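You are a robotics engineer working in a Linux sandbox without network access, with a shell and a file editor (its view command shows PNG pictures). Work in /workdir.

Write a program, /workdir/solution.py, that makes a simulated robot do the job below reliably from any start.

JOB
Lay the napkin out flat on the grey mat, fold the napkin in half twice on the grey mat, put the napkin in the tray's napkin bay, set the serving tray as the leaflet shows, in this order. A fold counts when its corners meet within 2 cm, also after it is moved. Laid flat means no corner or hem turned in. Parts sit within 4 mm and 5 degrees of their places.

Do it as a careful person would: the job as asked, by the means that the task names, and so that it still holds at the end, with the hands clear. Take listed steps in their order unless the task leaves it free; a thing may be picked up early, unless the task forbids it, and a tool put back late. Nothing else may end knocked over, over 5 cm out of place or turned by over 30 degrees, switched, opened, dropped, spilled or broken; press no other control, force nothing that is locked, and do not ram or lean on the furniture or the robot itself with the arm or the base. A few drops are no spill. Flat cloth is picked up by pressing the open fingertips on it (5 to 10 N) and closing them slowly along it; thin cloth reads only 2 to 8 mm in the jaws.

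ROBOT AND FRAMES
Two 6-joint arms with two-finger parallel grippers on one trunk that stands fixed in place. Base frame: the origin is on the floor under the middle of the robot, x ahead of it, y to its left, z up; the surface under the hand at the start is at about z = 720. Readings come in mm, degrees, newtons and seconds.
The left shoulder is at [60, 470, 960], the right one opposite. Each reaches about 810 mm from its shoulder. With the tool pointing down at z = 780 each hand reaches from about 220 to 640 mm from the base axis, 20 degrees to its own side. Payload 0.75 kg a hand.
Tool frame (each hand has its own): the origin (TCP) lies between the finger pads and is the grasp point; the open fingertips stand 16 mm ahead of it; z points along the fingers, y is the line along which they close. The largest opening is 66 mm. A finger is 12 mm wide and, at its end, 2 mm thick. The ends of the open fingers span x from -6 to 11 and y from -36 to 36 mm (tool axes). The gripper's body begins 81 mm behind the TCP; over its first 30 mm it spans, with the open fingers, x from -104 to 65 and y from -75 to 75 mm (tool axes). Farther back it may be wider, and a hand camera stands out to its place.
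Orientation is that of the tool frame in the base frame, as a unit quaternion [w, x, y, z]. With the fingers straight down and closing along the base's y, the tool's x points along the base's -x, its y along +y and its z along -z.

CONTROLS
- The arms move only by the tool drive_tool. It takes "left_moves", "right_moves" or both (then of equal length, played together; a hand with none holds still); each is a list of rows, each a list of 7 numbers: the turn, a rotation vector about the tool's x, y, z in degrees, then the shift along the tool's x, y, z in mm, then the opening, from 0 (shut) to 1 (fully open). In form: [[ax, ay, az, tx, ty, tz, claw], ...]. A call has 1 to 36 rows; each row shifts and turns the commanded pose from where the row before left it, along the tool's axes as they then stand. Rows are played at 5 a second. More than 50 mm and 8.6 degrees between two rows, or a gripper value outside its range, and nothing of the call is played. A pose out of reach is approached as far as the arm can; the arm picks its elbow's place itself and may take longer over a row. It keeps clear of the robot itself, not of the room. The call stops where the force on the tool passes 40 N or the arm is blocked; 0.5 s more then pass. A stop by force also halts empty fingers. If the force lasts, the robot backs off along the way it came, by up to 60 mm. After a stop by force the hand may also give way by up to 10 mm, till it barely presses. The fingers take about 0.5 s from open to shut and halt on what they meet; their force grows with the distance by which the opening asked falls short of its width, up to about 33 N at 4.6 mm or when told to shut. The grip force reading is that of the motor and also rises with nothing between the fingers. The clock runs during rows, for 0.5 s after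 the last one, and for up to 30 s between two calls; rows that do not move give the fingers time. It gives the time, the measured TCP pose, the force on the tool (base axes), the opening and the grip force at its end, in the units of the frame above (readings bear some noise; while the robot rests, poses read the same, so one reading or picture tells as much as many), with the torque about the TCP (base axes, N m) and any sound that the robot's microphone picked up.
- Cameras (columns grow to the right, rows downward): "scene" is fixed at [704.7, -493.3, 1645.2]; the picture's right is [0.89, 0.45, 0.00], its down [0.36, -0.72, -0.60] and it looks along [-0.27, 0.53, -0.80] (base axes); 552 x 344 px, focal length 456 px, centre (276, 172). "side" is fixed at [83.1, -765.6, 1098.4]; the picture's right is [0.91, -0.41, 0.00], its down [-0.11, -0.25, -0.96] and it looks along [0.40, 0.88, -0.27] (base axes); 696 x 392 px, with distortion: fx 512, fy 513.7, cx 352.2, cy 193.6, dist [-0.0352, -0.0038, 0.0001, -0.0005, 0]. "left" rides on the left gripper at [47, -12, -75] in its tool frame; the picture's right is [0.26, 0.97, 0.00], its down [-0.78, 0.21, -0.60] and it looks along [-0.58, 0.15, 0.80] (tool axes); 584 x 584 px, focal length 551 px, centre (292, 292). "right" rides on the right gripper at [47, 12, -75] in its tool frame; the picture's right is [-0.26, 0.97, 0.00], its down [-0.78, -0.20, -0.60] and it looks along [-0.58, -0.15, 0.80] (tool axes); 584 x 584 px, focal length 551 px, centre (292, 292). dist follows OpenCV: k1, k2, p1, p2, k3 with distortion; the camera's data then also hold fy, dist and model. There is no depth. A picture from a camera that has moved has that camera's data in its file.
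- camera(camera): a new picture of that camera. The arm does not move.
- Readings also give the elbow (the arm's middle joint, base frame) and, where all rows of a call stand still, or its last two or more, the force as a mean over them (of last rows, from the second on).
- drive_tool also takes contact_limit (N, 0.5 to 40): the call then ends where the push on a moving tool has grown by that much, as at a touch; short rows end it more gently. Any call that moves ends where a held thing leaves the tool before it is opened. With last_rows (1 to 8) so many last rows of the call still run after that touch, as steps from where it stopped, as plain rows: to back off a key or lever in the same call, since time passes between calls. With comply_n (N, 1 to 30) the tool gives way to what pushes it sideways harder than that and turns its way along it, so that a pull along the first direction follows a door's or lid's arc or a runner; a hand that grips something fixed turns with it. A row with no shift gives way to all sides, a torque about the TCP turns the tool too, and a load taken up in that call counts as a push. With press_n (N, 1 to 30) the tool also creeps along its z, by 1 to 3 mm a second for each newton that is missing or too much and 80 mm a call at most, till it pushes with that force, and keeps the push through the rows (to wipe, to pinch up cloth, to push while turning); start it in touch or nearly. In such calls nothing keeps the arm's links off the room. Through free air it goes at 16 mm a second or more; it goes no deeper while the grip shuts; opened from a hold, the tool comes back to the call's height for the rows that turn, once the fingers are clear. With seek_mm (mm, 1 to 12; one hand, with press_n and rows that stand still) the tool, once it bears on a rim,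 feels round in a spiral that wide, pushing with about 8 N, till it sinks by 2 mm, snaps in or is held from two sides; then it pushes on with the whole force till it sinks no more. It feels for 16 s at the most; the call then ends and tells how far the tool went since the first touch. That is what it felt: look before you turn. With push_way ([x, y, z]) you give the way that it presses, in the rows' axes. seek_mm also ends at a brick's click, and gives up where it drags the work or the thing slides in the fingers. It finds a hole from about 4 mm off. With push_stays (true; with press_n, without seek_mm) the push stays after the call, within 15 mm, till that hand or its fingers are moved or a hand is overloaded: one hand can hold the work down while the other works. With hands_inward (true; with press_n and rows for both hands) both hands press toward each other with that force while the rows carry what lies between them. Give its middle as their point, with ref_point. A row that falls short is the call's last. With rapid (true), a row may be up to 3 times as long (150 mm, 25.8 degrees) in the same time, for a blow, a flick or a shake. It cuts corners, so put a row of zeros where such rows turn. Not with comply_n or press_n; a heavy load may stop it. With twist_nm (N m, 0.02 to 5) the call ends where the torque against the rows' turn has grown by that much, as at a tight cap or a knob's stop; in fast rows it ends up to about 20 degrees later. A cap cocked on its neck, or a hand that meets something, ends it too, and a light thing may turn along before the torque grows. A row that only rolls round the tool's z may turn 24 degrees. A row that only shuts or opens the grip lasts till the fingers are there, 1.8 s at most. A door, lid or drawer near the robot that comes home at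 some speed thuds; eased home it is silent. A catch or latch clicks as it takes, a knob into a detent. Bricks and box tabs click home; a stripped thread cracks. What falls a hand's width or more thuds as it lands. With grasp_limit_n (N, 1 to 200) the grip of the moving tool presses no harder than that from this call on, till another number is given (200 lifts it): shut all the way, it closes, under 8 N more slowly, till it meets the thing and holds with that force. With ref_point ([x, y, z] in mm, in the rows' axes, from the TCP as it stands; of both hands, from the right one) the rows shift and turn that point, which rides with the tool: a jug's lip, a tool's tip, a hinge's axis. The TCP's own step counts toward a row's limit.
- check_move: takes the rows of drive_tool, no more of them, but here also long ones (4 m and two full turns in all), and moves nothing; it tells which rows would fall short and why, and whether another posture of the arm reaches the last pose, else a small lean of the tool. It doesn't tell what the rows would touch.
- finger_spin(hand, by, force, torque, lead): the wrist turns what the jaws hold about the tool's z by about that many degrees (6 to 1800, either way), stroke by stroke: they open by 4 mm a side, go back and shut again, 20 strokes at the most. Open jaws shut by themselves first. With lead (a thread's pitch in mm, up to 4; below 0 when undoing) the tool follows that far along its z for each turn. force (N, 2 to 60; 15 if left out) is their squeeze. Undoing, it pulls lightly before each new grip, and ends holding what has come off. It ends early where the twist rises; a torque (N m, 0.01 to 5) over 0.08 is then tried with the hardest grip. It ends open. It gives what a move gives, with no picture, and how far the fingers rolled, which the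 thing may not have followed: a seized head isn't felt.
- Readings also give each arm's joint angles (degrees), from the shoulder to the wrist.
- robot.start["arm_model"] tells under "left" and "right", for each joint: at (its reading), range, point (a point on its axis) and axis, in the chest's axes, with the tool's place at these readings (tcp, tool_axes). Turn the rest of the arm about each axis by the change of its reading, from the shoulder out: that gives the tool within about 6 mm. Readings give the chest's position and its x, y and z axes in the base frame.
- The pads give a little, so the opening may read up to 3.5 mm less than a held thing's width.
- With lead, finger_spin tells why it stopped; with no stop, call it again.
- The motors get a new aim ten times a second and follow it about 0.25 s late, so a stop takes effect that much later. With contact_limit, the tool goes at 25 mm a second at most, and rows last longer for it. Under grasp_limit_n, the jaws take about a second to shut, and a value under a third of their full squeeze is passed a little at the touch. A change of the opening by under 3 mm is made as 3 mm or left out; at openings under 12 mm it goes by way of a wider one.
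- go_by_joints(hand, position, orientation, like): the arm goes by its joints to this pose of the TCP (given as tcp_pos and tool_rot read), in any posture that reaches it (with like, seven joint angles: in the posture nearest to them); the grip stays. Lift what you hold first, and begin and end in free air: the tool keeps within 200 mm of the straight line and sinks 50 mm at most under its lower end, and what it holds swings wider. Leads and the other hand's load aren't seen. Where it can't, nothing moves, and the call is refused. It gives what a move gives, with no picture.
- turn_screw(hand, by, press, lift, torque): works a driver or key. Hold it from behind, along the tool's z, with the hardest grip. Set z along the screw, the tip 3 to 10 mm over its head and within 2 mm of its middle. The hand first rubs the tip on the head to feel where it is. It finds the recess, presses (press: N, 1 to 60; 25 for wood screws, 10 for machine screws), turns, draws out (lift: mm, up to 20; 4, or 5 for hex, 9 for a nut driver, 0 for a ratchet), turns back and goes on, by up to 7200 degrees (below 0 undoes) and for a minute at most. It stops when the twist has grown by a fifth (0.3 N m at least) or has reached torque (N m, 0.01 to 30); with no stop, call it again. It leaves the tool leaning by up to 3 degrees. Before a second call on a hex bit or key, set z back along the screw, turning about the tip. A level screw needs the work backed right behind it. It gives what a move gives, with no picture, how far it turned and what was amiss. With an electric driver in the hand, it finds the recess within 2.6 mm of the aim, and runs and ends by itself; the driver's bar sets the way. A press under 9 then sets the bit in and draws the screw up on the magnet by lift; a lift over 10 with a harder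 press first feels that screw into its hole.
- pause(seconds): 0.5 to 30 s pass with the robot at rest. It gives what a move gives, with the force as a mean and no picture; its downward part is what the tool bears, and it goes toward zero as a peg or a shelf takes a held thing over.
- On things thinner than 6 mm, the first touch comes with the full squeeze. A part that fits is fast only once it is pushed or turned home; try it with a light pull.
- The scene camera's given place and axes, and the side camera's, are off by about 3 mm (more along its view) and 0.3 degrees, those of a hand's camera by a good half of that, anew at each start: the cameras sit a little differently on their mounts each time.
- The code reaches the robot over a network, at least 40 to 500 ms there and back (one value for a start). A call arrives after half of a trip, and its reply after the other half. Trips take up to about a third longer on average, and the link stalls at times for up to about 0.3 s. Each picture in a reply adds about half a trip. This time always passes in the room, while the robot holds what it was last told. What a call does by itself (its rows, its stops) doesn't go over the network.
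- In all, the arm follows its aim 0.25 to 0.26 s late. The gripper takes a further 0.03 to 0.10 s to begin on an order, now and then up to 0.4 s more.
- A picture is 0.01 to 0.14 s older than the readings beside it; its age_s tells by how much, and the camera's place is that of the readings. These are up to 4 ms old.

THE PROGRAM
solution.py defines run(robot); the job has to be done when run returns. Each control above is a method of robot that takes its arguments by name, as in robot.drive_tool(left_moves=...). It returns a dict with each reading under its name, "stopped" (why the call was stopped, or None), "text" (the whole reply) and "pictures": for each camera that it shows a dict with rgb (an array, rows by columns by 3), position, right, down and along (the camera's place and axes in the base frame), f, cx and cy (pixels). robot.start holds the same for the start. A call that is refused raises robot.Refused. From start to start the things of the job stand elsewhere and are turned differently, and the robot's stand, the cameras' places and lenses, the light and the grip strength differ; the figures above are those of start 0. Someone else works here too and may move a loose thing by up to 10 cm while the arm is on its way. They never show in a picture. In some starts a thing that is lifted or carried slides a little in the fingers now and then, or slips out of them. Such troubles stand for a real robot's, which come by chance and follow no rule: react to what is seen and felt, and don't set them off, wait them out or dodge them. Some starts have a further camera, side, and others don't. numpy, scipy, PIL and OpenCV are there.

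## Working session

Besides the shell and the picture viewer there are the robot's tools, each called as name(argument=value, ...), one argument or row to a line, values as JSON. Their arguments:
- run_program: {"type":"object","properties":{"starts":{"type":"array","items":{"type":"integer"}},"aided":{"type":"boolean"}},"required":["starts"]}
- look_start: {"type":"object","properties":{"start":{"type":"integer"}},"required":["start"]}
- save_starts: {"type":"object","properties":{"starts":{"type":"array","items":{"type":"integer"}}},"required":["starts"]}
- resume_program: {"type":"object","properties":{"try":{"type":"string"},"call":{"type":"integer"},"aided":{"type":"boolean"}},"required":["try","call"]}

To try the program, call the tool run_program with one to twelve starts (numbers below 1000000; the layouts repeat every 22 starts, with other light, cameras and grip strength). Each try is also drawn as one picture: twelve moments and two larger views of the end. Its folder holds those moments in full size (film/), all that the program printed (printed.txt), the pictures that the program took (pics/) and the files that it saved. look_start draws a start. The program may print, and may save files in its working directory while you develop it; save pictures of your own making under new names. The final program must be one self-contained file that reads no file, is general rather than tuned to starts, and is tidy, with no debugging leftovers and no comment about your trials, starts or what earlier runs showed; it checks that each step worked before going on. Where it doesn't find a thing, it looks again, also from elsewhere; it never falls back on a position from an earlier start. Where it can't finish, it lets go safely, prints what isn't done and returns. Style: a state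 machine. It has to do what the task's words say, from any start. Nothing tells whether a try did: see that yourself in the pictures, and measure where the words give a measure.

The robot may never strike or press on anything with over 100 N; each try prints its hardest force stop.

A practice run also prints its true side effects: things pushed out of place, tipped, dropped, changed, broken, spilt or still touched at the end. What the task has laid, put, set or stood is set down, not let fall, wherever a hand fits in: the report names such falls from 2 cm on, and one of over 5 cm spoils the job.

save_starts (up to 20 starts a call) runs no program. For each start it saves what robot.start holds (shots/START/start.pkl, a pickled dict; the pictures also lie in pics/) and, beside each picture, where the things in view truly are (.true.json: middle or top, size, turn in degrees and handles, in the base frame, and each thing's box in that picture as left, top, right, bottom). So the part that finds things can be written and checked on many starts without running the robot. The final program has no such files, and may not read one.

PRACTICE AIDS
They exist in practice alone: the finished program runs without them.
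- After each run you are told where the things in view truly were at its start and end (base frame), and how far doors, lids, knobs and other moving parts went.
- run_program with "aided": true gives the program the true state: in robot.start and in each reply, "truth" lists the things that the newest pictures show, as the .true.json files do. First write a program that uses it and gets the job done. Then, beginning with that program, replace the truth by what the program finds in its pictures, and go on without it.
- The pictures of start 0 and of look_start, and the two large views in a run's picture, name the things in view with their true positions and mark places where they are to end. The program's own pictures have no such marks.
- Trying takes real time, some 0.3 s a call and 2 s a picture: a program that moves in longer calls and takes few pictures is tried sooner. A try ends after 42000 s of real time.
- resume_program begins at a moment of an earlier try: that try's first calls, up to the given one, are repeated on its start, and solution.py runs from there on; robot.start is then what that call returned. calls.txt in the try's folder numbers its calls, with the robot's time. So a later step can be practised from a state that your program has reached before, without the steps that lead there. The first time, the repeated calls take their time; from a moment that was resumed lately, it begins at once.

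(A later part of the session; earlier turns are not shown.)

```bash
cd /workdir; cat src/z_dev.py dev/main.py; cat tools/ce.py; cat tools/geo.py | head -80
```

```text
# ==== development only ====
import pickle, time, os, io, json, traceback
np.set_printoptions(suppress=True, precision=1, linewidth=220)
class _D: n = 0; truth = {}; t0 = time.time(); now = 0; last = None; tag = ''; calls = 0; variant = 0; opt = {}; state = ''
class _Spy:
    def __init__(s, robot):
        s._r = robot; s.start = robot.start; s.Refused = robot.Refused; _D.last = robot.start; _D.t0 = time.time()
        for t in robot.start.get('truth') or []: _D.truth[t['name']] = t
    def __getattr__(s, name):
        f = getattr(s._r, name)
        def call(**kw):
            if time.time() - _D.t0 > O('real', 2400): raise SystemError('out of real time')
            _D.calls += 1; r = f(**kw)
            for t in r.get('truth') or []: _D.truth[t['name']] = t
            if 'time' in r: _D.now = r['time']; _D.last = r
            open('text.txt','a').write(f'--- {_D.calls} {name} {[(k,len(v) if isinstance(v,list) else v) for k,v in kw.items()]}\n'+r.get('text','')+'\n')
            for k in r:
                if 'out of reach' in k: log('   SHORT', k[:10], r[k])
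            if r.get('stopped'): log('   STOP', name, r['stopped'][:110])
            if name == 'camera':
                p = dict(r['pictures'][kw['camera']])
                p.update(cam=kw['camera'], tag=_D.tag, state=_D.state, truth=r.get('truth'), calls=_D.calls, cal={a.name: (a.offsets, a.mount) for a in _D.body.arms},
                         read={k: v for k, v in _D.last.items() if k not in ('pictures', 'text', 'truth', 'arm_model')})
                pickle.dump(p, open(f'p{_D.n:03d}.pkl', 'wb')); _D.n += 1
            return r
        return call
def log(*a):
    with open('log.txt', 'a') as f: print(f'[{_D.calls}]', *a, file=f)
def dev_body(robot):
    if 'arm_model' not in robot.start: robot.start['arm_model'] = pickle.load(open('/workdir/shots/0/start.pkl', 'rb'))['arm_model']
    _D.body = Body(_Spy(robot)); return _D.body
def show(arm, tag=''):
    p = arm.place; lean, yaw, side = arm.stance(*arm.pose); yaw += arm.azimuth(p)
    log(tag, arm.name, p, f'lean {lean:.1f} side {side:.1f} yaw {yaw:.1f} w {arm.width}', 'F', arm.force)
def pic(b, cam, tag=''):
    _D.tag = tag; v = b.view(cam); _D.tag = ''; return v
def corners(): return np.array(_D.truth['napkin']['own_corners'], float)
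def gaps():
    c = corners(); return [int(norm(c[i] - c[j])) for i, j in ((0, 1), (1, 2), (2, 3), (3, 0), (0, 2), (1, 3))]
def nap(tag='', look=True):
    if not _D.truth: return
    if look and O('side', 0): pic(_D.body, 'side', tag + '_s')
    if look: pic(_D.body, 'scene', tag)
    t = _D.truth.get('napkin')
    if t: log(tag, 'NAP', corners().astype(int).tolist(), 'open', t['lies_open'], 'top', t['top_z'], 'gaps', gaps())
def rel(tag, way):
    if not _D.truth: return
    c = corners(); c = (c - c.mean(0)) @ np.array([np.cross(way, UP), way, UP]).T
    log('   rel', tag, '(crease,way,up)', np.round(c).astype(int).tolist())
def off(part, foot):
    t = _D.truth.get(part.name)
    return '' if t is None or foot is None else foot - np.array(t['centre']) + part.height / 2 * UP
def seat_error(part):
    t, tray = _D.truth.get(part.name), _D.truth.get('serving tray')
    if t is None: return ''
    if part.is_cap: base = np.array(_D.truth[part.seat.name]['centre']) + part.seat.height / 2 * UP
    else: base = Frame(tray['centre'], tray['yaw'] + 90, (1, 1)).place(WELLS_X, part.seat, TRAY_TOP)
    return 'TRUE', np.array(t['centre']) - part.height / 2 * UP - base, 'tilt', t['tilt'], tray['centre'][:2]
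def start_no(): return int(os.getcwd().split('start')[-1].split('_')[0])
class _P(pickle.Pickler):
    def persistent_id(s, o):
        if isinstance(o, Arm): return ('arm', o.name)
        if isinstance(o, Body): return ('body',)
        if globals().get(type(o).__name__) is type(o) and type(o).__module__ == Arm.__module__: return ('obj', type(o).__name__, o.__dict__)
class _U(pickle.Unpickler):
    def persistent_load(s, k):
        if k[0] == 'arm': return getattr(_D.body, k[1])
        if k[0] == 'body': return _D.body
        o = object.__new__(globals()[k[1]]); o.__dict__.update(k[2]); return o
def save_state(job, name):
    arms = [(a.offsets, a.mount, a.command, a.opening, a.lag, a.slack, a.friction) for a in _D.body.arms]
    _P(open(f's{_D.calls:04d}_{name}.pkl', 'wb')).dump((name, _D.calls, arms, {k: v for k, v in job.__dict__.items()}, _D.truth))
def fix_shapes(job):
    new = all_parts()
    for a, b in zip(new, job.parts): a.foot, a.seated, a.setter, a.pressed = b.foot, b.seated, getattr(b, 'setter', None), getattr(b, 'pressed', b.seated or a.pressed)
    if getattr(job, 'part', None): job.part = next(p for p in new if p.name == job.part.name)
    job.parts = new
def load_state(job, path):
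    name, _D.calls, arms, d, truth = _U(open(path, 'rb')).load(); job.__dict__.update(d); fix_shapes(job); _D.truth = {**truth, **_D.truth}
    for a, v in zip(_D.body.arms, arms): a.offsets, a.mount, a.command, a.opening, a.lag, a.slack, a.friction = (*v, *[np.zeros(6), np.ones(6)][len(v) - 5:])
    return name
def order():
    """options of this run; resumed runs take theirs in turn from the queue"""
    plan = json.load(open('/workdir/plan.json')); opt = dict(plan.get('all', {}))
    if _D.first['time'] > 1:
        for n, o in enumerate(plan['queue']):
            if o['start'] != start_no(): continue
            try: os.mkdir(f'/workdir/var/{n}'); opt.update(o); break
            except FileExistsError: pass
        else: raise SystemError('no order')
    return opt
def O(key, default): return _D.opt.get(key, default)
def V(key, *values): return _D.opt.get(key, values[(start_no() // 22 + _D.variant) % len(values)])
def hangs(job, tag='hang'):
    if not _D.truth: return
    nap(tag); c = corners(); a = unit(at(job.left.tips - job.right.tips, 0))
    log('      along/across/down', np.round((c - job.left.tips) @ np.array([a, np.cross(a, UP), -UP]).T).astype(int).tolist())
def peek(job, frame):
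    c = frame.place(frame.size[0] / 2 - 10, 10 - frame.size[1] / 2); left = job.left
    try:
        job.body.go(left, left.overlooking(c, 190), speed=230); pic(job.body, left, 'close!')
        for a, e in ((0, 35), (20, 35), (40, 35), (20, 45), (50, 45)):
            stop = left.sighting(c + 200 * (heading(frame.yaw + a) * np.cos(np.radians(e)) + UP * np.sin(np.radians(e))), c)
            if stop and stop[0][2] > TABLE + 35: job.body.go(left, (stop[0] + 60 * UP, stop[1], JAW), stop, speed=230); pic(job.body, left, 'low!'); job.body.go(left, (stop[0] + 90 * UP, None, JAW)); break
    except Trouble as t: log('   peek', t)
def order():
    """options of this run; resumed runs take theirs in turn from the queue"""
    plan = json.load(open('/workdir/plan.json')); opt = dict(plan.get('all', {}))
    if _D.first['time'] > 1:
        for n, o in enumerate(plan['queue']):
            if o['start'] != start_no(): continue
            try: os.mkdir(f'/workdir/var/{n}'); opt.update(o); break
            except FileExistsError: pass
        else: raise SystemError('no order')
    return opt
def O(key, default): return _D.opt.get(key, default)
def run(robot):
    _D.first = dict(robot.start); _D.opt = order(); job = Job(dev_body(robot)); state = 'survey'
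    if 'state' in _D.opt: state = load_state(job, _D.opt['state']); state = O('begin', state); job.troubles = 0
    _D.begun = _D.calls; log('options', _D.opt)
    try: job.run(state)
    except Exception: log(traceback.format_exc()); print(traceback.format_exc()[-40:])
    log(f'== end t={_D.now} real={time.time() - _D.t0:.0f}')
import sys;sys.path.insert(0,'/workdir/tools')
from cl import *
import warnings;warnings.simplefilter('ignore')
S=lib();D=data();K=sorted(k for k in D if str(k[0]) in sys.argv[1]);C=S.CHECK
def corner(view,f,lv,red):
    """top corner in the frame and protrusions"""
    R=S.redness(S.balanced(view));best=None;st=np.arange(-110.,25);h=f.size/2
    t=np.arange(-44.,-1);w=np.clip(3*np.cos((t+2.5)/C*2*np.pi),-1,1)*(1 if red else -1)/2+.5;T=(0.07*(w[:,None]+w)+0.09*w[:,None]*w).astype(np.float32)
    for a in range(-10,11,2):
        g=S.Frame(f.place(h[0],-h[1]),f.yaw+a,f.size);im=np.nan_to_num(view.shows(R,g.place(st[:,None],-st,lv))).astype(np.float32)
        m=cv2.matchTemplate(im,T,cv2.TM_CCOEFF_NORMED)[66-26:66+4,66-26:66+4];i=np.unravel_index(m.argmax(),m.shape)
        if best is None or m.max()>best[0]: best=m.max(),a,np.array(i)-26,im
    q,a,p,im=best;pink=cv2.morphologyEx((im>0.028).astype(np.uint8),cv2.MORPH_OPEN,np.ones((2,2)));i,j=p+110
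    ends=lambda M:np.percentile((M*np.arange(len(M))[:,None]).max(0),80)
    return q,a,p,ends(pink[:,j-40:j])-i,ends(pink[i-40:i].T)-j
for k in K:
    e=D[k];c=e['c']
    if np.ptp(c,axis=0).max()>45: continue
    V=[mkview(S,pickle.load(open(f,'rb'))) for f in e['files']];lv=725+6*(e['state']=='check_bay');N=S.Lying(V[:4]+V[3:4]*3,lv);f=N.align(e['napkin_yaw'])
    o=(f.own(c)-f.own(c[3]))*[1,-1];spot=f.place(f.size[0]/2-48,48-f.size[1]/2);red=e['red_hems']['right']
    L,bu=N.extent(spot,f.yaw);W,bv=N.extent(spot,f.yaw-90);bu,bv=S.wrap(np.array([bu,bv])-10-(0 if red else C/2),C)+10
    q,a,p,pu,pv=corner(V[-1],f,lv,red)
    print(f"{k[1]}{e['state'][6]} u: true {o[:,0].max():.0f} old {bu:.0f} new {pu:.0f} | v: {o[:,1].max():.0f} old {bv:.0f} new {pv:.0f} | q{q:.2f} a{a} | hid u {o[0,0]:.0f},{o[1,0]:.0f} L{L:.0f} | v {o[0,1]:.0f},{o[1,1]:.0f} W{W:.0f}")
import sys;sys.path.insert(0,'/workdir/tools')
import os;os.path.exists("/workdir/view/m.png") and os.remove("/workdir/view/m.png")
from mont import *
from scipy.spatial.transform import Rotation as Rot
from scipy.optimize import least_squares
np.set_printoptions(suppress=True,precision=2,linewidth=200)
def camR(p):
    R=np.array([p['right'],p['down'],p['along']]).T
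    u,_,vt=np.linalg.svd(R); return u@vt
def proj(p,X,R=None,C=None):
    R=camR(p) if R is None else R; C=p['position'] if C is None else C
    c=(np.atleast_2d(X)-C)@R
    x=c[:,:2]/c[:,2:]
    if 'dist' in p:
        k=p['dist'];r2=(x**2).sum(1,keepdims=True);x=x*(1+k[0]*r2+k[1]*r2**2)
    return x*[p['f'],p.get('fy',p['f'])]+[p['cx'],p['cy']]
def circ(c,r,n=40):
    a=np.linspace(0,2*np.pi,n);return np.c_[c[0]+r*np.cos(a),c[1]+r*np.sin(a),np.full(n,c[2])]
def trayT(t):
    a=np.radians(t['yaw']+90);R=np.array([[np.cos(a),-np.sin(a),0],[np.sin(a),np.cos(a),0],[0,0,1]])
    return lambda X:np.atleast_2d(X)@R.T+[t['centre'][0],t['centre'][1],0]
def draw(im,p,X,col=(0,255,255),R=None,C=None,s=1):
    R_=camR(p) if R is None else R; C_=p['position'] if C is None else C
    if (((X-C_)@R_)[:,2]<10).any(): return
    u=proj(p,X,R,C)
    cv2.polylines(im,[np.round((u*s-0.5)*16).astype(np.int32)],False,col,1,cv2.LINE_AA,4)
def overlay(p,T,R=None,C=None):
    im=p['rgb'].copy();f=trayT(T['serving tray'])
    rect=np.array([[-165,-135,740],[165,-135,740],[165,135,740],[-165,135,740],[-165,-135,740.]])
    for i in range(4): draw(im,p,f(np.linspace(rect[i],rect[i+1],2)),R=R,C=C)
    for k,r,z in [('salt pot',22,766),('oregano pot',22,766),('pepper pot',22,766),('oil cruet',11,815),('blue lid',22,728),('green lid',22,728),('black lid',22,728),('yellow stopper',11.5,744)]:
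        draw(im,p,circ([*T[k]['centre'][:2],z],r),R=R,C=C)
    return im
def ortho(p,x0,x1,y0,y1,z,res=1.0,f=None,R=None,C=None):
    xs=np.arange(x1,x0,-res);ys=np.arange(y1,y0,-res)
    X=np.stack([*np.meshgrid(xs,ys,indexing='ij'),np.full((len(xs),len(ys)),float(z))],-1).reshape(-1,3)
    if f: X=f(X)
    u=(proj(p,X,R,C)-0.5).reshape(len(xs),len(ys),2).astype(np.float32)
    return cv2.remap(p['rgb'],u[...,0],u[...,1],cv2.INTER_CUBIC)
def grid(im,x1,y1,res,step=50):
    im=im.copy()
    for x in np.arange(np.floor(x1/step)*step,x1-im.shape[0]*res,-step):
        r=int((x1-x)/res);cv2.line(im,(0,r),(12,r),(0,255,255),1);cv2.putText(im,str(int(x)),(14,r+4),0,0.4,(0,255,255),1)
    for y in np.arange(np.floor(y1/step)*step,y1-im.shape[1]*res,-step):
        r=int((y1-y)/res);cv2.line(im,(r,0),(r,12),(0,255,255),1);cv2.putText(im,str(int(y)),(r-10,24),0,0.4,(0,255,255),1)
    return im
import types
def lib():
    m=types.ModuleType('lib'); src=''.join(open(f).read() for f in sorted(glob.glob('/workdir/src/[a-y]_*.py')))
    m.log=print; exec(compile(src,'lib','exec'),m.__dict__); return m
_model=load(0)['arm_model']
def mkview(S,p):
    arm=None
    if p['cam'] in('left','right'):
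        st=dict(p['read']);st['arm_model']=_model
        arm=S.Arm(p['cam'],st)
        if 'cal' in p: arm.offsets,arm.mount=p['cal'][p['cam']]
    return S.View(p['cam'],p,arm)
def tr(p,name):
    for t in p['truth'] or []:
        if t['name']==name: return t
def marked(S,p):
    v=mkview(S,p);im=p['rgb'].copy();n=tr(p,'napkin')
    if n:
        for k,u in enumerate(v.project(np.array(n['own_corners']))):
            if abs(u).max()<3000:
                cv2.circle(im,tuple(int(x) for x in u),6,(0,255,255),1);cv2.putText(im,str(k),(int(u[0])+7,int(u[1])),0,0.5,(0,255,255),1)
    return im
def vortho(v,x0,x1,y0,y1,z=721,res=1.0):
    xs=np.arange(x1,x0,-res);ys=np.arange(y1,y0,-res)
    X=np.stack([*np.meshgrid(xs,ys,indexing='ij'),np.full((len(xs),len(ys)),float(z))],-1)
    u=v.project(X).astype(np.float32)
    return cv2.remap(v.rgb,u[...,0],u[...,1],cv2.INTER_CUBIC)
def topview(S,p,box=(250,750,0,600),res=1.0):
    im=grid(vortho(mkview(S,p),*box,721,res),box[1],box[3],res);n=tr(p,'napkin')
    if n:
        for k,c in enumerate(n['own_corners']):
            u=(int((box[3]-c[1])/res),int((box[1]-c[0])/res));cv2.circle(im,u,4,(0,255,255),1);cv2.putText(im,str(k),(u[0]+5,u[1]),0,0.5,(0,255,255),1)
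    return im
import re
```

```bash
cd /workdir; cat src/g_parts.py
```

```text
# --------------------------------------------------------- setting the tray

WELLS_X, WELL_DEPTH = 125.0, 14.0
ABOVE_ALL = TABLE + 175


class Part:
    """A vessel that goes into the well at that y of the tray, or a cap that goes onto a vessel."""

    def __init__(self, name, colour, shape, height, grip, plug, seat):
        self.name, self.colour, self.shape, self.height, self.seat = name, colour, shape, height, seat
        self.grip, self.width = grip        # the height at which it is held, and its width there
        self.plug, self.depth = plug        # radius and length of what goes into the seat
        self.foot, self.seated, self.pressed = None, False, not self.is_cap
        self.setter = None                  # the arm and the tool axes that set it, and how high that arm saw its seat

    @property
    def is_cap(self):
        return isinstance(self.seat, Part)

    def is_in(self, arm):
        return arm.opening == 0 and abs(arm.width + 1.5 - self.width) < 4

    def held_at(self, foot, R):
        """The TCP that holds it, standing at foot, close to the fingertips."""
        return foot + self.grip * UP - R[:, 2] * (TIP - 6)


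def all_parts():
    """The parts in the leaflet's order: the vessels, then what closes them."""
    pots = [Part(name + " pot", colour, POT, 46, (33, 44), (22, WELL_DEPTH), y)
            for name, colour, y in (("salt", "blue", 32.2), ("oregano", "green", -32.2), ("pepper", "black", -96.6))]
    cruet = Part("oil cruet", "yellow", CRUET, 95, (50, 44), (22, WELL_DEPTH), 96.6)
    lids = [Part(pot.colour + " lid", pot.colour, LID, 25, (23, 14), (16, 7.5), pot) for pot in pots]
    return [*pots, cruet, *lids, Part("yellow stopper", "yellow", STOPPER, 26, (22.5, 22.6), (6, 11.5), cruet)]


def hand_points(opening):
    """Points on the outside of the hand, in tool axes."""
    fingers = [(x * (8 + 0.15 * back), y * (opening / 2 + thick), TIP - back) for back in (0, 15, 35, 55, 75)
               for x in (-1, 1) for y in (-1, 1) for thick in (0, min(2 + 0.4 * back, 75 - opening / 2))]
    body = [(x, y * half, z) for x, half in ((-104, 28), (-75, 28), (-45, 75), (-5, 75), (35, 75), (65, 42))
            for y in np.linspace(-1, 1, 7) for z in (-81, -111)]
    return np.array(fingers + body)


class TraySteps:
    """The states that set the tray. Each returns the next one."""

    def room(self, points, part, beyond=None):
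        """How far points keep from the table, the tray, the other parts and the leaflet, which may stand just beyond x."""
        points = points.reshape(-1, 3)
        heights = points[:, 2] - TABLE
        gaps = [heights, np.maximum(-self.tray.margin(points), heights - 20), np.maximum(-self.bay.margin(points), heights - 28)]
        if beyond is not None:
            gaps.append(max(beyond + 44, 600) + 0.25 * heights - points[:, 0])
        for other in self.parts:
            if other is not part and other.foot is not None:
                radii = np.where(points[:, 2] > other.foot[2] + 76, 12, other.shape.radius)
                gaps.append(np.maximum(norm((points - other.foot)[:, :2]) - radii, points[:, 2] - other.foot[2] - other.height))
        return np.min(gaps)

    def nearest_arm(self, spot):
        return min(self.body.arms, key=lambda arm: norm(spot - arm.shoulder))

    def park(self, arm):
        stop = arm.aim((300, 440 * arm.side, 1060), 20, opening=JAW)
        if norm(arm.place - stop[0]) > 40:
            self.travel(arm, stop)

    def travel(self, arm, stop):
        """Take the empty hand over everything to a stop."""
        p, R, _ = stop
        above = [(at(arm.place, ABOVE_ALL), None, None)] if arm.place[2] < ABOVE_ALL - 15 else []
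        if p[2] < ABOVE_ALL - 15:
            above.append((at(p, ABOVE_ALL), arm.nearest_attitude(at(p, ABOVE_ALL), *arm.stance(p, R)), stop[2]))
        self.body.go(arm, *above, stop, speed=230)

    def look_closely(self, arm, spot):
        out = heading(arm.azimuth(spot))
        for distance, slant in ((distance, slant) for distance in (175, 240, 320) for slant in range(33, 66, 4)):
            stop = arm.sighting(spot + distance * (turn(np.cross(out, UP) * slant) @ UP), spot, bearing(out))
            if stop and self.room(stop[0] + hand_points(JAW) @ stop[1].T, None, spot[0]) > 12:
                self.park(self.body.other(arm))
                self.travel(arm, stop)
                _D.tag = 'inspect!'  #D
                return self.body.view(arm)
        raise Trouble(f"the {arm.name} camera cannot look at {np.round(spot)}")

    def see_tray(self):
        """Find the tray anew; the parts that sit in it have gone along with it."""
        views, before = [], self.tray
        for arm in self.body.arms:
            self.park(self.body.other(arm))
            for x in (-60, 60):
                self.travel(arm, arm.overlooking(before.place(x, 0), 520))
                _D.tag = 'tray!'  #D
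                views.append(self.body.view(arm))
        self.tray = find_tray(views)
        log('   tray', self.tray.middle - before.middle, self.tray.yaw - before.yaw)  #D
        for part in self.parts:
            if part.seated:
                part.foot = self.tray.place(*before.own(part.foot), part.foot[2])

    def find_parts(self):
        """Look over the table beside the tray for the parts that are not in it yet."""
        self.see_tray()
        for part in self.parts:
            if part.setter and not part.seated and (not part.is_cap or part.seat.seated):
                self.verify(part)
        right, views, edge = self.right, [], self.tray.middle[1] - 135
        spots = [(320, -60), (540, -40), (560, -160), (420, -220), (320, -160), (430, 20), (480, -300), (400, 300), (280, 80), (540, 150)]
        self.park(self.left)
        for count, (x, y) in enumerate(spots, 1):
            self.travel(right, right.overlooking(np.array([x, edge + y, TABLE]), 450))
            _D.tag = 'parts!'  #D
            views.append(self.body.view(right))
            if count in (5, 7, 10):
                missing = self.place_parts(views, (TABLE, TRAY_TOP, BAY_FLOOR + 6) if count == 10 else (TABLE,))
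                if not missing:
                    return "choose_way"
        raise Trouble(f"the {missing[0].name} is not seen standing anywhere")

    def place_parts(self, views, levels):
        """Give each loose part its place by the views; returns those that they do not show."""
        loose = [part for part in self.parts if not part.seated]
        taken = [part.foot for part in self.parts if part.seated]

        def allowed(points, level):
            on = self.tray.margin(points) < -8 if level == TABLE else self.tray.margin(points) > 0
            return np.all([on] + [norm((points - foot)[..., :2]) > 31 for foot in taken], 0)

        for part in sorted(loose, key=lambda part: (CRUET, LID, POT, STOPPER).index(part.shape)):
            found = [(*part.shape.agree(views, foot), score) for level in levels
                     for score, foot in find_standing(views, part.colour, part.shape, level, allowed) if score > 0.3]
            foot, share, _ = max(found, key=lambda option: option[1] + option[2], default=(None, 0, 0))
            log('   found', part.name, [f'{f[1]:.2f}/{f[2]:.2f}' for f in found], off(part, foot))  #D
            part.foot = foot if share > 0.6 else None
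            taken += [foot] if share > 0.6 else []
        return [part for part in loose if part.foot is None]

    def home(self, part):
        """Where its foot is when it sits in its place."""
        if part.is_cap:
            return part.seat.foot + (part.seat.height - part.depth) * UP
        return self.tray.place(WELLS_X, part.seat, TRAY_TOP - part.depth)

    def stances(self, arm, part, foot, push=8):
        """For each lean at which the hand can be at the part standing at foot: the cost and roll of its best way."""
        found, hand = {}, hand_points(min(part.width + 18, JAW) if foot[2] < TABLE + 4 else part.width + 9)
        for lean in range(-35, 56, 5) if norm((foot - arm.shoulder)[:2]) < 775 else ():
            for roll in sorted(range(-160, 161, 20), key=abs):
                if lean in found and found[lean][0] < 0.15 * abs(roll):
                    break
                R = facing(arm.azimuth(foot) + roll, lean)
                p = part.held_at(foot, R)
                if arm.reaches(p, R, 1.3) and arm.reaches(p - R[:, 2] * 55, R) and arm.reaches(p - 8 * UP, R, 0.3):
                    room = self.room(np.array([p + hand @ R.T - R[:, 2] * back for back in (0, 28, 55)]), part, foot[0])
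                    cost = 0.15 * abs(roll) + 2 * max(0, 12 - room) + max(0, push - arm.strength(p, R))
                    if room > 1 and (lean not in found or cost < found[lean][0]):
                        found[lean] = cost, roll
        return found

    def carrying(self, arm, part, goal, lean, rolls):
        """Feet and tool axes that carry the part upright, and as low as is safe, to above a goal; or None."""
        shares = np.linspace(0, 1, 3 + int(max(abs(rolls[1] - rolls[0]) / 20, norm(goal - part.foot) / 40)))
        hand, base = hand_points(part.width), Shape.circle(part.shape.radius, 0)[::4]
        for rise in (36, 46, 64, 86, 112, 135):
            feet = np.array([part.foot + (goal - part.foot) * share for share in shares])
            feet[:, 2] = np.maximum(TABLE + rise, np.interp(shares, (0, 0.5, 1), (part.foot[2] + 28, TABLE, goal[2] + part.depth + 32)))
            way = [(foot, facing(arm.azimuth(foot) + rolls[0] + (rolls[1] - rolls[0]) * share, lean)) for foot, share in zip(feet, shares)]
            if all(arm.reaches(part.held_at(foot, R), R) and self.room(foot + base, part) > 13
                   and self.room(part.held_at(foot, R) + hand @ R.T, part) > 13 for foot, R in way):
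                return way
        return None

    def best_move(self, part, goal, stretch=np.inf):
        """The arm and the way for it to carry the part to a goal, or None; the farther arm may stretch only that far."""
        options = []
        for arm in self.body.arms:
            first = self.stances(arm, part, part.foot)
            if first and (arm is self.nearest_arm(goal) or norm((goal - arm.shoulder)[:2]) < stretch):
                last = self.stances(arm, part, goal, 28 if goal[2] > TRAY_TOP else 8)
                if arm is self.nearest_arm(part.foot) or norm((part.foot - arm.shoulder)[:2]) < stretch:
                    options += [(first[lean][0] + last[lean][0] + 0.4 * abs(lean - 15), arm, lean, (first[lean][1], last[lean][1]))
                                for lean in first if lean in last]
        for cost, arm, lean, rolls in sorted(options, key=lambda option: option[0]):
            way = self.carrying(arm, part, goal, lean, rolls)
            if way:
                _D.move = ('   move', part.name, arm.name, 'lean', lean, 'rolls', rolls, 'cost', round(cost), 'rise', round(way[1][0][2] - TABLE), 'to', goal, 'strength', arm.strength(part.held_at(goal, way[-1][1]), way[-1][1]))  #D
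                return arm, way
        return None

    def plan_move(self, part, stretch):
        """Plan the part's move: into its place, or first to a free spot from where a hand can take it there."""
        foot, home = part.foot, self.home(part)
        self.part, self.goal, self.move = part, home, norm((foot - home)[:2]) > 40 and self.best_move(part, home, stretch)
        if self.move:
            return "aim_at_seat"
        setter, patch = self.nearest_arm(home), np.concatenate([Shape.circle(radius, 15) for radius in (12, 42)])
        spots = [np.array([x, self.tray.middle[1] + y, TABLE])
                 for x in np.arange(max(250, self.mat.middle[0] - 292), 520, 30) for y in range(-330, 331, 15)]
        spots = [spot for spot in spots if self.room(spot + patch, part) > 14 and norm(spot - foot) > 25]
        spots.sort(key=lambda spot: max(norm(spot - setter.shoulder), 560) + max(norm(spot - self.right.shoulder), 600) + 0.15 * norm(spot - foot))
        for spot in spots[:50]:
            part.foot = spot
            onward = self.best_move(part, home, stretch)
            part.foot = foot
            self.goal, self.move = spot, onward and self.best_move(part, spot, stretch)
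            if self.move:
                return "take_part"
        return None

    def choose_way(self):
        """Choose what to do next: all the vessels come first, then their caps."""
        loose = [part for part in self.parts if not part.seated]
        self.part = next((part for part in self.parts if part.seated and not part.pressed), None)
        if self.part or not loose:
            return "press_cap" if self.part else "check_tray"
        for stretch in (715, 775):
            for part in loose:
                state = part.is_cap == loose[0].is_cap and self.plan_move(part, stretch)
                if state:
                    return state
        raise Trouble(f"no hand can bring the {loose[0].name} to its place")

    def aim_at_seat(self):
        """Measure the well or the vessel that the part goes into, with the hand that will set it."""
        part, arm = self.part, self.move[0]
        shape, foot = (part.seat.shape, part.seat.foot) if part.is_cap else (WELL, self.goal)
        found, share = shape.fit(self.look_closely(arm, foot + shape.height * UP), foot, 16)
        log('   seat', arm.name, found - foot, round(share, 2))  #D
        if share < 0.7 or abs(found[2] - foot[2]) > 13:
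            if part.is_cap:
                part.seat.seated = False
            raise Trouble(f"the place for the {part.name} is not where it was")
        self.goal = self.goal + found - foot
        return "take_part"

    def take_part(self):
        body, part, (arm, way) = self.body, self.part, self.move
        R, opening = way[0][1], min(part.width + 18, JAW)
        log(*getattr(_D, 'move', ''))  #D
        self.park(body.other(arm))
        self.travel(arm, (part.held_at(part.foot, R) - R[:, 2] * 55, R, JAW))
        _D.tag = 'part!'  #D
        foot, share = part.shape.fit(body.view(arm), part.foot, 16)
        log('   part', foot - part.foot, round(share, 2), off(part, foot))  #D
        if share < 0.65 or abs(foot[2] - part.foot[2]) > 13:
            raise Trouble(f"the {part.name} is not where it was")
        part.foot, p = foot, part.held_at(foot, R)
        body.go(arm, (p - R[:, 2] * 32, R, opening), speed=90)
        for backs in ((26, 20, 14), (9, 4, 0)):
            body.trace(arm, [(p - R[:, 2] * back, R) for back in backs])
        body.grip(arm, part.width + 6)
        body.grip(arm, 0, 2)
        p, R = arm.pose
        self.in_hand, self.upright = (foot - p) @ R * [1, 0, 1], UP @ R
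        log('   grasp w', arm.width, 'in hand', (part.foot - p) @ R, 'want', (part.foot - part.held_at(part.foot, R)) @ R)  #D
        _D.tag = 'held!'; body.view(arm)  #D
        if not part.is_in(arm):
            self.release()
            raise Trouble(f"the fingers did not get the {part.name}")
        return "carry_part"

    def carry_part(self):
        """Carry the part to above its goal, and see there how it sits in the fingers."""
        body, part, (arm, way) = self.body, self.part, self.move
        feet = [at(arm.place + arm.pose[1] @ self.in_hand, way[0][0][2])] + [foot for foot, _ in way[1:-1]] + [at(self.goal, way[-1][0][2])]
        axes = [turn_between(R @ self.upright, UP) @ R for _, R in way]
        body.go(arm, *[(foot - R @ self.in_hand, R, None) for foot, R in zip(feet, axes)], speed=130)
        if not part.is_in(arm):
            raise Trouble(f"the {part.name} slipped from the hand")
        p, R = arm.pose
        _D.tag = 'carried!'  #D
        foot, share = part.shape.fit(body.view(arm), p + R @ self.in_hand, 8)
        log('   carried fit', (foot - p) @ R - self.in_hand, round(share, 2), 'true', off(part, foot), _D.truth.get(part.name, {}).get('tilt'), 'w', arm.width)  #D
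        if share > 0.62:
            self.in_hand = (at(foot, (p + R @ self.in_hand)[2]) - p if part.shape is LID else foot - p) @ R
        return "seat_part" if norm((self.goal - self.home(part))[:2]) < 25 else "stand_part"

    def entering(self, R, tilt, aside):
        """Poses that dip the lowest edge of the tilted part into its seat, slide it to the wall and right it there."""
        part, poses = self.part, []
        low = -unit(np.cross(R[:, 1], UP))
        dip, slide = part.plug * np.sin(np.radians(tilt)), tilt * part.plug / 55
        keys = np.array([(tilt, -slide, 0), (tilt, -slide, 1.5 * dip), (tilt, 0.9 * slide, 2 * dip),
                         (0, 0.7 * slide, 2.6 * dip), (0, 0.4 * slide, part.depth if tilt else 6)])
        for angle, shift, sunk in np.concatenate([np.linspace(a, b, 5)[1:] for a, b in zip(keys, keys[1:])][-4 if tilt else -1:]):
            tilted = turn(R[:, 1] * -angle)
            edge = self.goal + aside + (part.depth - sunk) * UP + low * (part.plug + shift)
            poses.append((edge - tilted @ (low * part.plug + R @ self.in_hand), tilted @ R))
        return poses

    def release(self):
        body, arm = self.body, self.move[0]
        body.grip(arm, min(self.part.width + 9, JAW), 2)
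        body.go(arm, (arm.place - arm.pose[1][:, 2] * 55, arm.pose[1], None), speed=100)

    def above_goal(self):
        arm = self.move[0]
        return (arm.place + arm.pose[1] @ self.in_hand - self.goal)[2]

    def seat_part(self):
        """Lower the part into its seat, push it home and let go."""
        body, part, (arm, way) = self.body, self.part, self.move
        R, step = turn_between(way[-1][1] @ self.upright, UP) @ way[-1][1], 2.5 if part.is_cap else 4.0
        part.setter, part.pressed = (arm, R, self.goal[2]), not part.is_cap
        for aside in ((0, 0), (0, 0), (1, 0), (-1, 0), (0, 1), (0, -1)):
            body.lower(arm, self.entering(R, 0 if part.is_cap else 10, step * np.array([*aside, 0])))
            body.push(arm, (4,))
            log('      above', round(self.above_goal(), 1))  #D
            if not part.is_in(arm):
                raise Trouble(f"the {part.name} slipped from the hand")
            if self.above_goal() < (part.depth - 2.5 if part.is_cap else 6):
                body.push(arm, (10, 17, 24, 30) if part.is_cap else (8,), self.above_goal() - (1.5 if part.shape is LID else -1))
                part.pressed |= self.above_goal() < 2.5
                log('      left', round(self.above_goal(), 1))  #D
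                self.release()
                return "check_part"
            body.go(arm, (arm.place + 30 * UP, arm.pose[1], None), speed=80)
        raise Trouble(f"the {part.name} does not go into its place")

    def stand_part(self):
        """Stand the part on the table."""
        body, part, (arm, way) = self.body, self.part, self.move
        R = turn_between(way[-1][1] @ self.upright, UP) @ way[-1][1]
        body.lower(arm, [(self.goal + rise * UP - R @ self.in_hand, R) for rise in (2, 0, -2)])
        body.push(arm, (3, 5))
        if self.above_goal() > 10:
            raise Trouble(f"the {part.name} does not come down to the table")
        part.foot = at(arm.place + arm.pose[1] @ self.in_hand, self.goal[2])
        self.release()
        return "choose_way"

    def put_back(self):
        """Take the part that would not go in back to where it stood."""
        arm, way = self.move
        self.goal, self.move = self.part.foot, (arm, way[::-1])
        self.carry_part()
        self.stand_part()
        return "find_parts"

    def verify(self, part):
        """Look whether the part stands upright at its place, and note if it is down in it."""
        (arm, _, height), home = part.setter, self.home(part)
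        view = self.look_closely(arm, home + part.height * UP)
        foot, share = part.shape.fit(view, at(home, height), 14)
        log('   verify', part.name, foot - home, 'proud', round(foot[2] - height, 1), round(share, 2), seat_error(part))  #D
        part.seated = share > 0.65 and norm((foot - home)[:2]) < 16 and foot[2] - height < 8
        part.foot = at(foot, home[2]) if part.seated else None
        return part.seated

    def check_part(self):
        if not self.verify(self.part):
            raise Trouble(f"the {self.part.name} does not sit in its place")
        return "choose_way"

    def press_cap(self):
        """Press a cap that may stand proud down with the shut fingers."""
        body, part, arm = self.body, self.part, self.nearest_arm(self.part.foot)
        foot, share = part.shape.fit(self.look_closely(arm, part.foot + part.height * UP), part.foot, 16)
        ways = [(cost + 0.4 * abs(lean), roll, lean) for lean, (cost, roll) in self.stances(arm, part, foot, 28).items()]
        if share < 0.65 or not ways:
            part.seated = False
            raise Trouble(f"the {part.name} cannot be pressed down")
        R = facing(arm.azimuth(foot) + min(ways)[1], min(ways)[2])
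        p = foot + part.height * UP - R[:, 2] * (TIP - 2)
        self.travel(arm, (p + 50 * UP, R, 4))
        body.lower(arm, [(p + rise * UP, R) for rise in (3, 0)])
        body.push(arm, (6, 14, 22, 29))
        body.go(arm, (arm.place + 45 * UP, R, None), speed=100)
        part.pressed = True
        return "check_part"

    def check_tray(self):
        """Look once more at every cap, which shows that its vessel is in place too."""
        for cap in (part for part in self.parts if part.is_cap):
            if not self.verify(cap):
                raise Trouble(f"the {cap.name} is no longer in its place")
        for arm in self.body.arms:
            self.park(arm)
        return None
```

```bash
cd /workdir; grep -h -A3 "left the tool" runs/21[4-9]_*/log.txt runs/220_*/log.txt | grep -v NAP | cut -c1-130 | grep -v "^--" | grep -v "== recover" | head -40; cat tools/cl.py | head -30; cat /tmp/l2.py
```

```text
[369]    STOP drive_tool stopped in row 3 (left hand): the held thing left the tool; the commanded pose is now the measured one
[371]    mouth [3.6 9.8 0. ] 0.36
[374]       hover 28 [-0.8  0.1 12.7]
[375]       hover 13 [ 0.3 -0.7 -0.8]
[121]    STOP drive_tool stopped in row 6 (right hand): the held thing left the tool; the commanded pose is now the measured one
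[121] !! carry_part stopped in row 6 (right hand): the held thing left the tool; the commanded pose is now the measured one
[122] == find_parts t=211.5 real=291
[132]    tray [-2. -2.  0.] -1.0
[40]    STOP drive_tool stopped in row 10 (left hand): the held thing left the tool; the commanded pose is now the measured one
[41]    pinch [280.  234.  727.5] tips [-3. -1.  0.] w 1.6 F [-0.2  0.8 18.2]
[42] == take_hem t=80.5 real=135
[49]    voxels [np.int64(3), np.int64(5), np.int64(5656)]
[265]    STOP drive_tool stopped in row 10 (left hand): the held thing left the tool; the commanded pose is now the measured one
[266]    pinch [454.2 418.1 722.7] tips [-1.   0.7  0.1] w 2.0 F [ 3.6 -0.9  6.1]
[267] == lay_flat t=506.3 real=1080
[230]    STOP drive_tool stopped in row 12 (left hand): the held thing left the tool; the commanded pose is now the measured one
[231]    pinch [500.  454.5 721.4] tips [-1.4  6.9  0.1] w 2.1 F [ 6.4 -2.4  9.3]
[232] == fold_first t=481.9 real=1231
[40]    STOP drive_tool stopped in row 10 (left hand): the held thing left the tool; the commanded pose is now the measured one
[41]    pinch [404.   -2.  726.4] tips [-1.6 -3.5  0.3] w 1.9 F [  6.6 -10.4   8.6]
[42] == take_hem t=74.3 real=162
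[49]    voxels [np.int64(1), np.int64(133), np.int64(2445)]
[204]    STOP drive_tool stopped in row 10 (left hand): the held thing left the tool; the commanded pose is now the measured one
[205]    pinch [448.6 427.1 721.7] tips [ 0.3  1.6 -0.1] w 1.9 F [ 1.5 -1.4 11.1]
[206] == fold_first t=414.9 real=1188
[253]    STOP drive_tool stopped in row 14 (left hand): the held thing left the tool; the commanded pose is now the measured one
[256]    mouth [-10.7   8.    0. ] 0.27
[259]       hover 30 [ 2.4 -1.  12.2]
[260]       hover 12 [ 0.5 -1.4  0.9]
[289]    STOP drive_tool stopped in row 14 (left hand): the held thing left the tool; the commanded pose is now the measured one
[292]    mouth [-7.1  0.1  0. ] 0.4
[295]       hover 30 [-3.1  1.1  9.8]
[296]       hover 10 [ 0.9 -0.3  0.4]
[362]    STOP drive_tool stopped in row 9 (left hand): the held thing left the tool; the commanded pose is now the measured one
[363]    pinch [423.5 424.9 721. ] tips [ 4.7 -1.7  0.3] w 1.1 F [ 4.8  1.3 11.9]
[364] == lay_flat t=623.5 real=1622
[166]    STOP drive_tool stopped in row 10 (left hand): the held thing left the tool; the commanded pose is now the measured one
[167]    pinch [369.4 303.4 722.9] tips [ 0.9  0.1 -0.1] w 1.5 F [ 0.2 -0.8  8.2]
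[168] == lay_flat t=321.0 real=1123
[422]    STOP drive_tool stopped in row 14 (left hand): the held thing left the tool; the commanded pose is now the measured one
"""cl.py RUNS: collect the looks at squares with close-ups, true layers and what the program knew"""
import sys;sys.path.insert(0,'/workdir/tools')
from geo import *
F='/workdir/squares.pkl'
def data(): return pickle.load(open(F,'rb')) if os.path.exists(F) else {}
class U(pickle.Unpickler):
    def persistent_load(s,k): return None
if __name__=='__main__':
  D=data()
  for r in sys.argv[1].split():
    for d in sorted(glob.glob(f'/workdir/runs/{r}_start*')):
        no=int(d.split('start')[1]);st='';looks=[]
        for l in open(d+'/log.txt'):
            if ' NAP ' in l: c=np.array(eval(l.split('NAP')[1].split('open')[0]),float)
            if '] == ' in l: st=l.split()[2];call=int(l[1:l.index(']')])
            if '== hand_over_hem' in l:
                o=np.argsort(c[:,0]);near,far=o[:2],o[2:];near=near[np.argsort(c[near,1])];far=far[np.argsort(c[far,1])];order=[near[1],far[1],far[0],near[0]]
            if 'square NAP' in l: looks.append(dict(state=st,a=call,b=int(l[1:l.index(']')]),c=c[order],files=[]))
        if not looks: continue
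        for f in sorted(glob.glob(d+'/p[0-9]*.pkl')):
            p=pickle.load(open(f,'rb'))
            for e in looks:
                if e['a']<p['calls']<=e['b'] and p['cam']=='left': e['files'].append(f)
        for e in looks:
            j=U(open(f"{d}/s{e['a']:04d}_{e['state']}.pkl",'rb')).load()[3];e.update({k:j.get(k) for k in('red_hems','napkin_yaw','strip_gaps')});D[(int(r),no,e['a'])]=e
  pickle.dump(D,open(F,'wb'));print(len(D))
import sys;sys.path.insert(0,'/workdir/tools')
from geo import *
import geo
S=lib()
def arm(p,name='left'):
    st=dict(p['read']);st['arm_model']=geo._model;a=S.Arm(name,st);a.offsets,a.mount=p['cal'][name];a.read(st) if hasattr(a,'read') else None;return a
ims=[]
for r in (218,219,220):
  for d in sorted(glob.glob(f'/workdir/runs/{r}_start*')):
    no=int(d.split('start')[1]);o=None
    for p in pics(f'{r}:{no}'):
        n=tr(p,'napkin')
        if not n: continue
        c=np.array(n['own_corners'],float)
        if p['state']=='settle_strip': c0=c;k=np.argsort(c[:,1]);R,L=k[:2],k[2:];way=S.unit(S.at(c[L].mean(0)-c[R].mean(0),0));M=np.array([np.cross(way,S.UP),way,S.UP]).T
        f=lambda x:','.join(f'{v:.0f}' for v in x@M)
        if p['tag'] in('lifted','nearly','landed') and p['state']=='fold_second':
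            a=arm(p)
            if p['tag']=='lifted': o=[no]
            o.append(f"w{a.width} R({f(c[R].mean(0)-a.tips)}) L({f((c-c0)[L].mean(0))})")
            if p['tag']=='landed': tips=a.tips
            if no in(179,401,395,400) and a.width>1.7: ims.append(lab(cv2.resize(p['rgb'][::-1,::-1],(240,240),interpolation=cv2.INTER_AREA),f"{no} {p['tag']}"))
        if o and p['state']=='check_square':
            print(*o,'end',f(c[R].mean(0)-tips),f"L({f((c-c0)[L].mean(0))})");o=None
            if no in(179,401,395,400) and a.width>1.7: ims.append(cv2.resize(p['rgb'][::-1,::-1][80:-80,80:-80],(240,240),interpolation=cv2.INTER_AREA))
mont(ims,4,'/workdir/view/m.png')
```

```bash
cd /workdir; grep -A8 '!! .*left the tool' runs/21[4-9]_*/log.txt runs/220_*/log.txt | grep -E '!!|==|grip' | grep -v "== recover" | sed 's/runs\///; s/.log.txt//; s/; the commanded.*//; s/ t=.*//; s/stopped in row//; s/the held thing//' | cut -c1-110 | head -50; cat tools/ph2.py
```

```text
215_start460:[121] !! carry_part  6 (right hand):  left the tool
215_start460-[122] == find_parts
220_start394:[55] !! lay_double  25 (left hand):  left the tool
220_start394-[57] == take_hem
220_start394-[64] == pass_tip
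220_start394-[85] !! pass_tip the napkin is not seen hanging from the hand
220_start396:[42] !! take_hem  1 (left hand):  left the tool
220_start396-[46] == lift_napkin
220_start396-[56] == take_hem
220_start401:[466] !! lift_napkin  4 (left hand):  left the tool
220_start401-[471] == find_napkin
220_start401-[483] == lift_napkin
220_start401-[496] !! lift_napkin the fingers did not get hold of the cloth
220_start408:[547] !! take_hem  1 (left hand):  left the tool
220_start408-[551] == lift_napkin
220_start408-[563] == take_hem
220_start408-[570] == pass_tip
import sys;sys.path.insert(0,'/workdir/tools')
from geo import *
import warnings;warnings.simplefilter('ignore')
S=lib();S.log=lambda *a:None;n=np.linalg.norm
def vec(s): return np.array(s.split('[')[1].split(']')[0].split(),float)
rows=[]
for r in sys.argv[1].split():
  for d in sorted(glob.glob(f'/workdir/runs/{r}_start*')):
    out=None;last=None;st=0;no=int(d.split('start')[1]);P=None
    for l in open(d+'/log.txt'):
        if ' NAP ' in l: last=np.array(eval(l.split('NAP')[1].split('open')[0]),float)
        if '] == ' in l: st=l.split()[2]
        if '== mark_hem' in l:
            o=np.argsort(last[:,0]);near,far=o[:2],o[2:];near=near[np.argsort(last[near,1])];far=far[np.argsort(last[far,1])];out=1
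        if out is None: continue
        if 'line off' in l and st=='mark_hem': lo=float(l.split()[-1])
        if '   views ' in l and st=='pinch_hem': call=int(l[1:l.index(']')]);nv=int(l.split()[2])
        if '   pinch [' in l and st=='pinch_hem': spot=vec(l.split('pinch')[1])+vec(l.split('tips')[1])
        if 'hang NAP' in l and st=='fold_first': dz=(last[far[1]]-last[near[1]])[2]
        if 'free NAP' in l:
            c=last;a=c[near[1]]-c[near[0]];a=a/n(a);b=np.cross(a,[0,0,1]);fin=(c[far[1]]-c[near[1]])@b;out=None
            P=P or [p for p in pics(f'{r}:{no}') if p['state']=='pinch_hem' and p['tag']=='down']
            V=[mkview(S,p) for p in P if p['calls']<=call][-nv:];N=S.Lying(V,721);hem=N.hem(S.bearing(spot-N.points.mean(0)));m=len(hem)//2
            ways=S.unit(hem[[m-50,m+10]]-hem[[m-10,m+50]]);across=S.unit(ways.sum(0));inw=np.cross(across,S.UP)
            X=S.at(spot,721)+np.arange(-50,90,1.)[:,None,None]*inw+np.arange(-210,210,1.)[:,None]*across;im=np.full(X.shape,np.nan)
            for v in V[::-1]: q=v.shows(v.rgb,X);im=np.where(np.isfinite(q),q,im)
            im=np.nan_to_num(im).astype(np.uint8)
            for x in (190,230): cv2.line(im,(x,42),(x,58),(0,255,255),1)
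            rows.append((fin,lab(im,f'{no} fin{fin:.0f} dz{dz:.0f}')))
mont([x[1] for x in sorted(rows,key=lambda r:r[0])],3,'/workdir/view/m.png')
```

```bash
cd /workdir; tail -60 runs/214_start49/log.txt | grep -vE 'hover|over |down |push' | cut -c1-170; grep -n -B12 -m1 'cannot reach' runs/215_start453/log.txt | cut -c1-170
```

```text
[547]       above -1.3
[550]       left -1.4
[552] == check_part t=949.5 real=1782
[554]    verify green lid [-0.6 -0.9  2. ] proud 2.0 0.99 ('TRUE', array([ 0. ,  1. , -7.5]), 'tilt', 0, [444.0, 168.0])
[554] == choose_way t=951.8 real=1785
[554] == aim_at_seat t=951.8 real=1785
[556]    seat left [ 0.2  0.2 -0.4] 0.94
[556] == take_part t=954.2 real=1787
[556]    move black lid left lean 25 rolls (0, 0) cost 15 rise 36 to [568.4  75.3 764.5] strength 32
[558]    part [ 0.1 -2.7 -1.1] 0.99 [-7.9 -2.8 -0.6]
[563]    grasp w 12.3 in hand [11.2 -1.4 29.4] want [ 9.8 -0.1 30.8]
[564] == carry_part t=965.2 real=1797
[566]    carried fit [-1.   0.3 -1.9] 0.66 true [-8.7 -0.7  1. ] 2 w 12.3
[566] == seat_part t=969.8 real=1804
[572]       above 3.1
[575]       left -25.8
[577] == check_part t=984.4 real=1835
[579]    verify black lid [-0.3  6.3 -4.2] proud -3.8 0.79 ('TRUE', array([-26. , -35. , -32.5]), 'tilt', 0, [446.0, 169.0])
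[579] == choose_way t=986.7 real=1838
[579] == aim_at_seat t=986.7 real=1838
[581]    seat left [0.4 1.6 0. ] 0.99
[581] == take_part t=990.0 real=1841
[581]    move yellow stopper left lean 35 rolls (0, 0) cost 24 rise 135 to [557.5 268.9 809.5] strength 32
[583]    part [ 1.  -2.8 -0.9] 1.0 [-7.4 -2.4 -0.9]
[588]    grasp w 21.1 in hand [12.9  1.3 27.3] want [12.8  0.1 28.5]
[589] == carry_part t=1001.2 real=1850
[591]    carried fit [-0.8  0.3  0.8] 0.99 true [-6.8 -1.3 -0.1] 1 w 21.1
[591] == seat_part t=1007.2 real=1859
[597]       above 5.1
[601]       left -0.5
[603] == check_part t=1023.0 real=1886
[605]    verify yellow stopper [ 1.2  2.7 -2.4] proud -2.4 0.86 ('TRUE', array([  0. ,   0. , -11.5]), 'tilt', 0, [446.0, 169.0])
[605] == choose_way t=1025.4 real=1889
[605] == check_tray t=1025.4 real=1889
[607]    verify blue lid [ 4.3 -0.3  2. ] proud 1.2 1.0 ('TRUE', array([ 1. ,  0. , -7.5]), 'tilt', 0, [446.0, 169.0])
[609]    verify green lid [0.5 1.3 2. ] proud 2.0 0.99 ('TRUE', array([-1. ,  0. , -7.5]), 'tilt', 0, [446.0, 169.0])
[611]    verify black lid [ 0.1  6.1 -5. ] proud -4.6 0.82 ('TRUE', array([-26. , -35. , -32.5]), 'tilt', 0, [446.0, 169.0])
[613]    verify yellow stopper [ 2.5  2.4 -3.8] proud -3.8 0.86 ('TRUE', array([  0. ,   0. , -11.5]), 'tilt', 0, [446.0, 169.0])
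[614] == end t=1038.1 real=1900
233-[335]       down [ 1.3 -0.2  2.1] [-9.8  7.4  5.9]
234-[336]       push 4 [ 0.7 -0.5  0.3] [-3.4  1.6  8.1]
235-[337]       above 7.9
236-[338]       push 10 [ 0.1  0.7 -3.8] [ 0.8 -0.4 11. ]
237-[339]       push 17 [ 0.9  0.4 -4. ] [-9.9  7.4 18.4]
238-[340]       push 24 [ 1.   0.5 -4.2] [-6.5  4.4 25.8]
239-[341]       push 30 [ 1.5 -0.  -4.4] [ 0.9 -0.2 31.6]
240-[342]       left 4.3
241-[344] == check_part t=607.7 real=695
242-[346]    verify yellow stopper [-0.5  0.7 -2.1] proud 2.7 1.0 ('TRUE', array([ 1. ,  0. , -9.5]), 'tilt', 1, [484.0, 18.0])
243-[346] == choose_way t=610.0 real=697
244-[346] == press_cap t=610.0 real=697
245:[348] !! press_cap the left hand cannot reach [614. 103. 897.]
```

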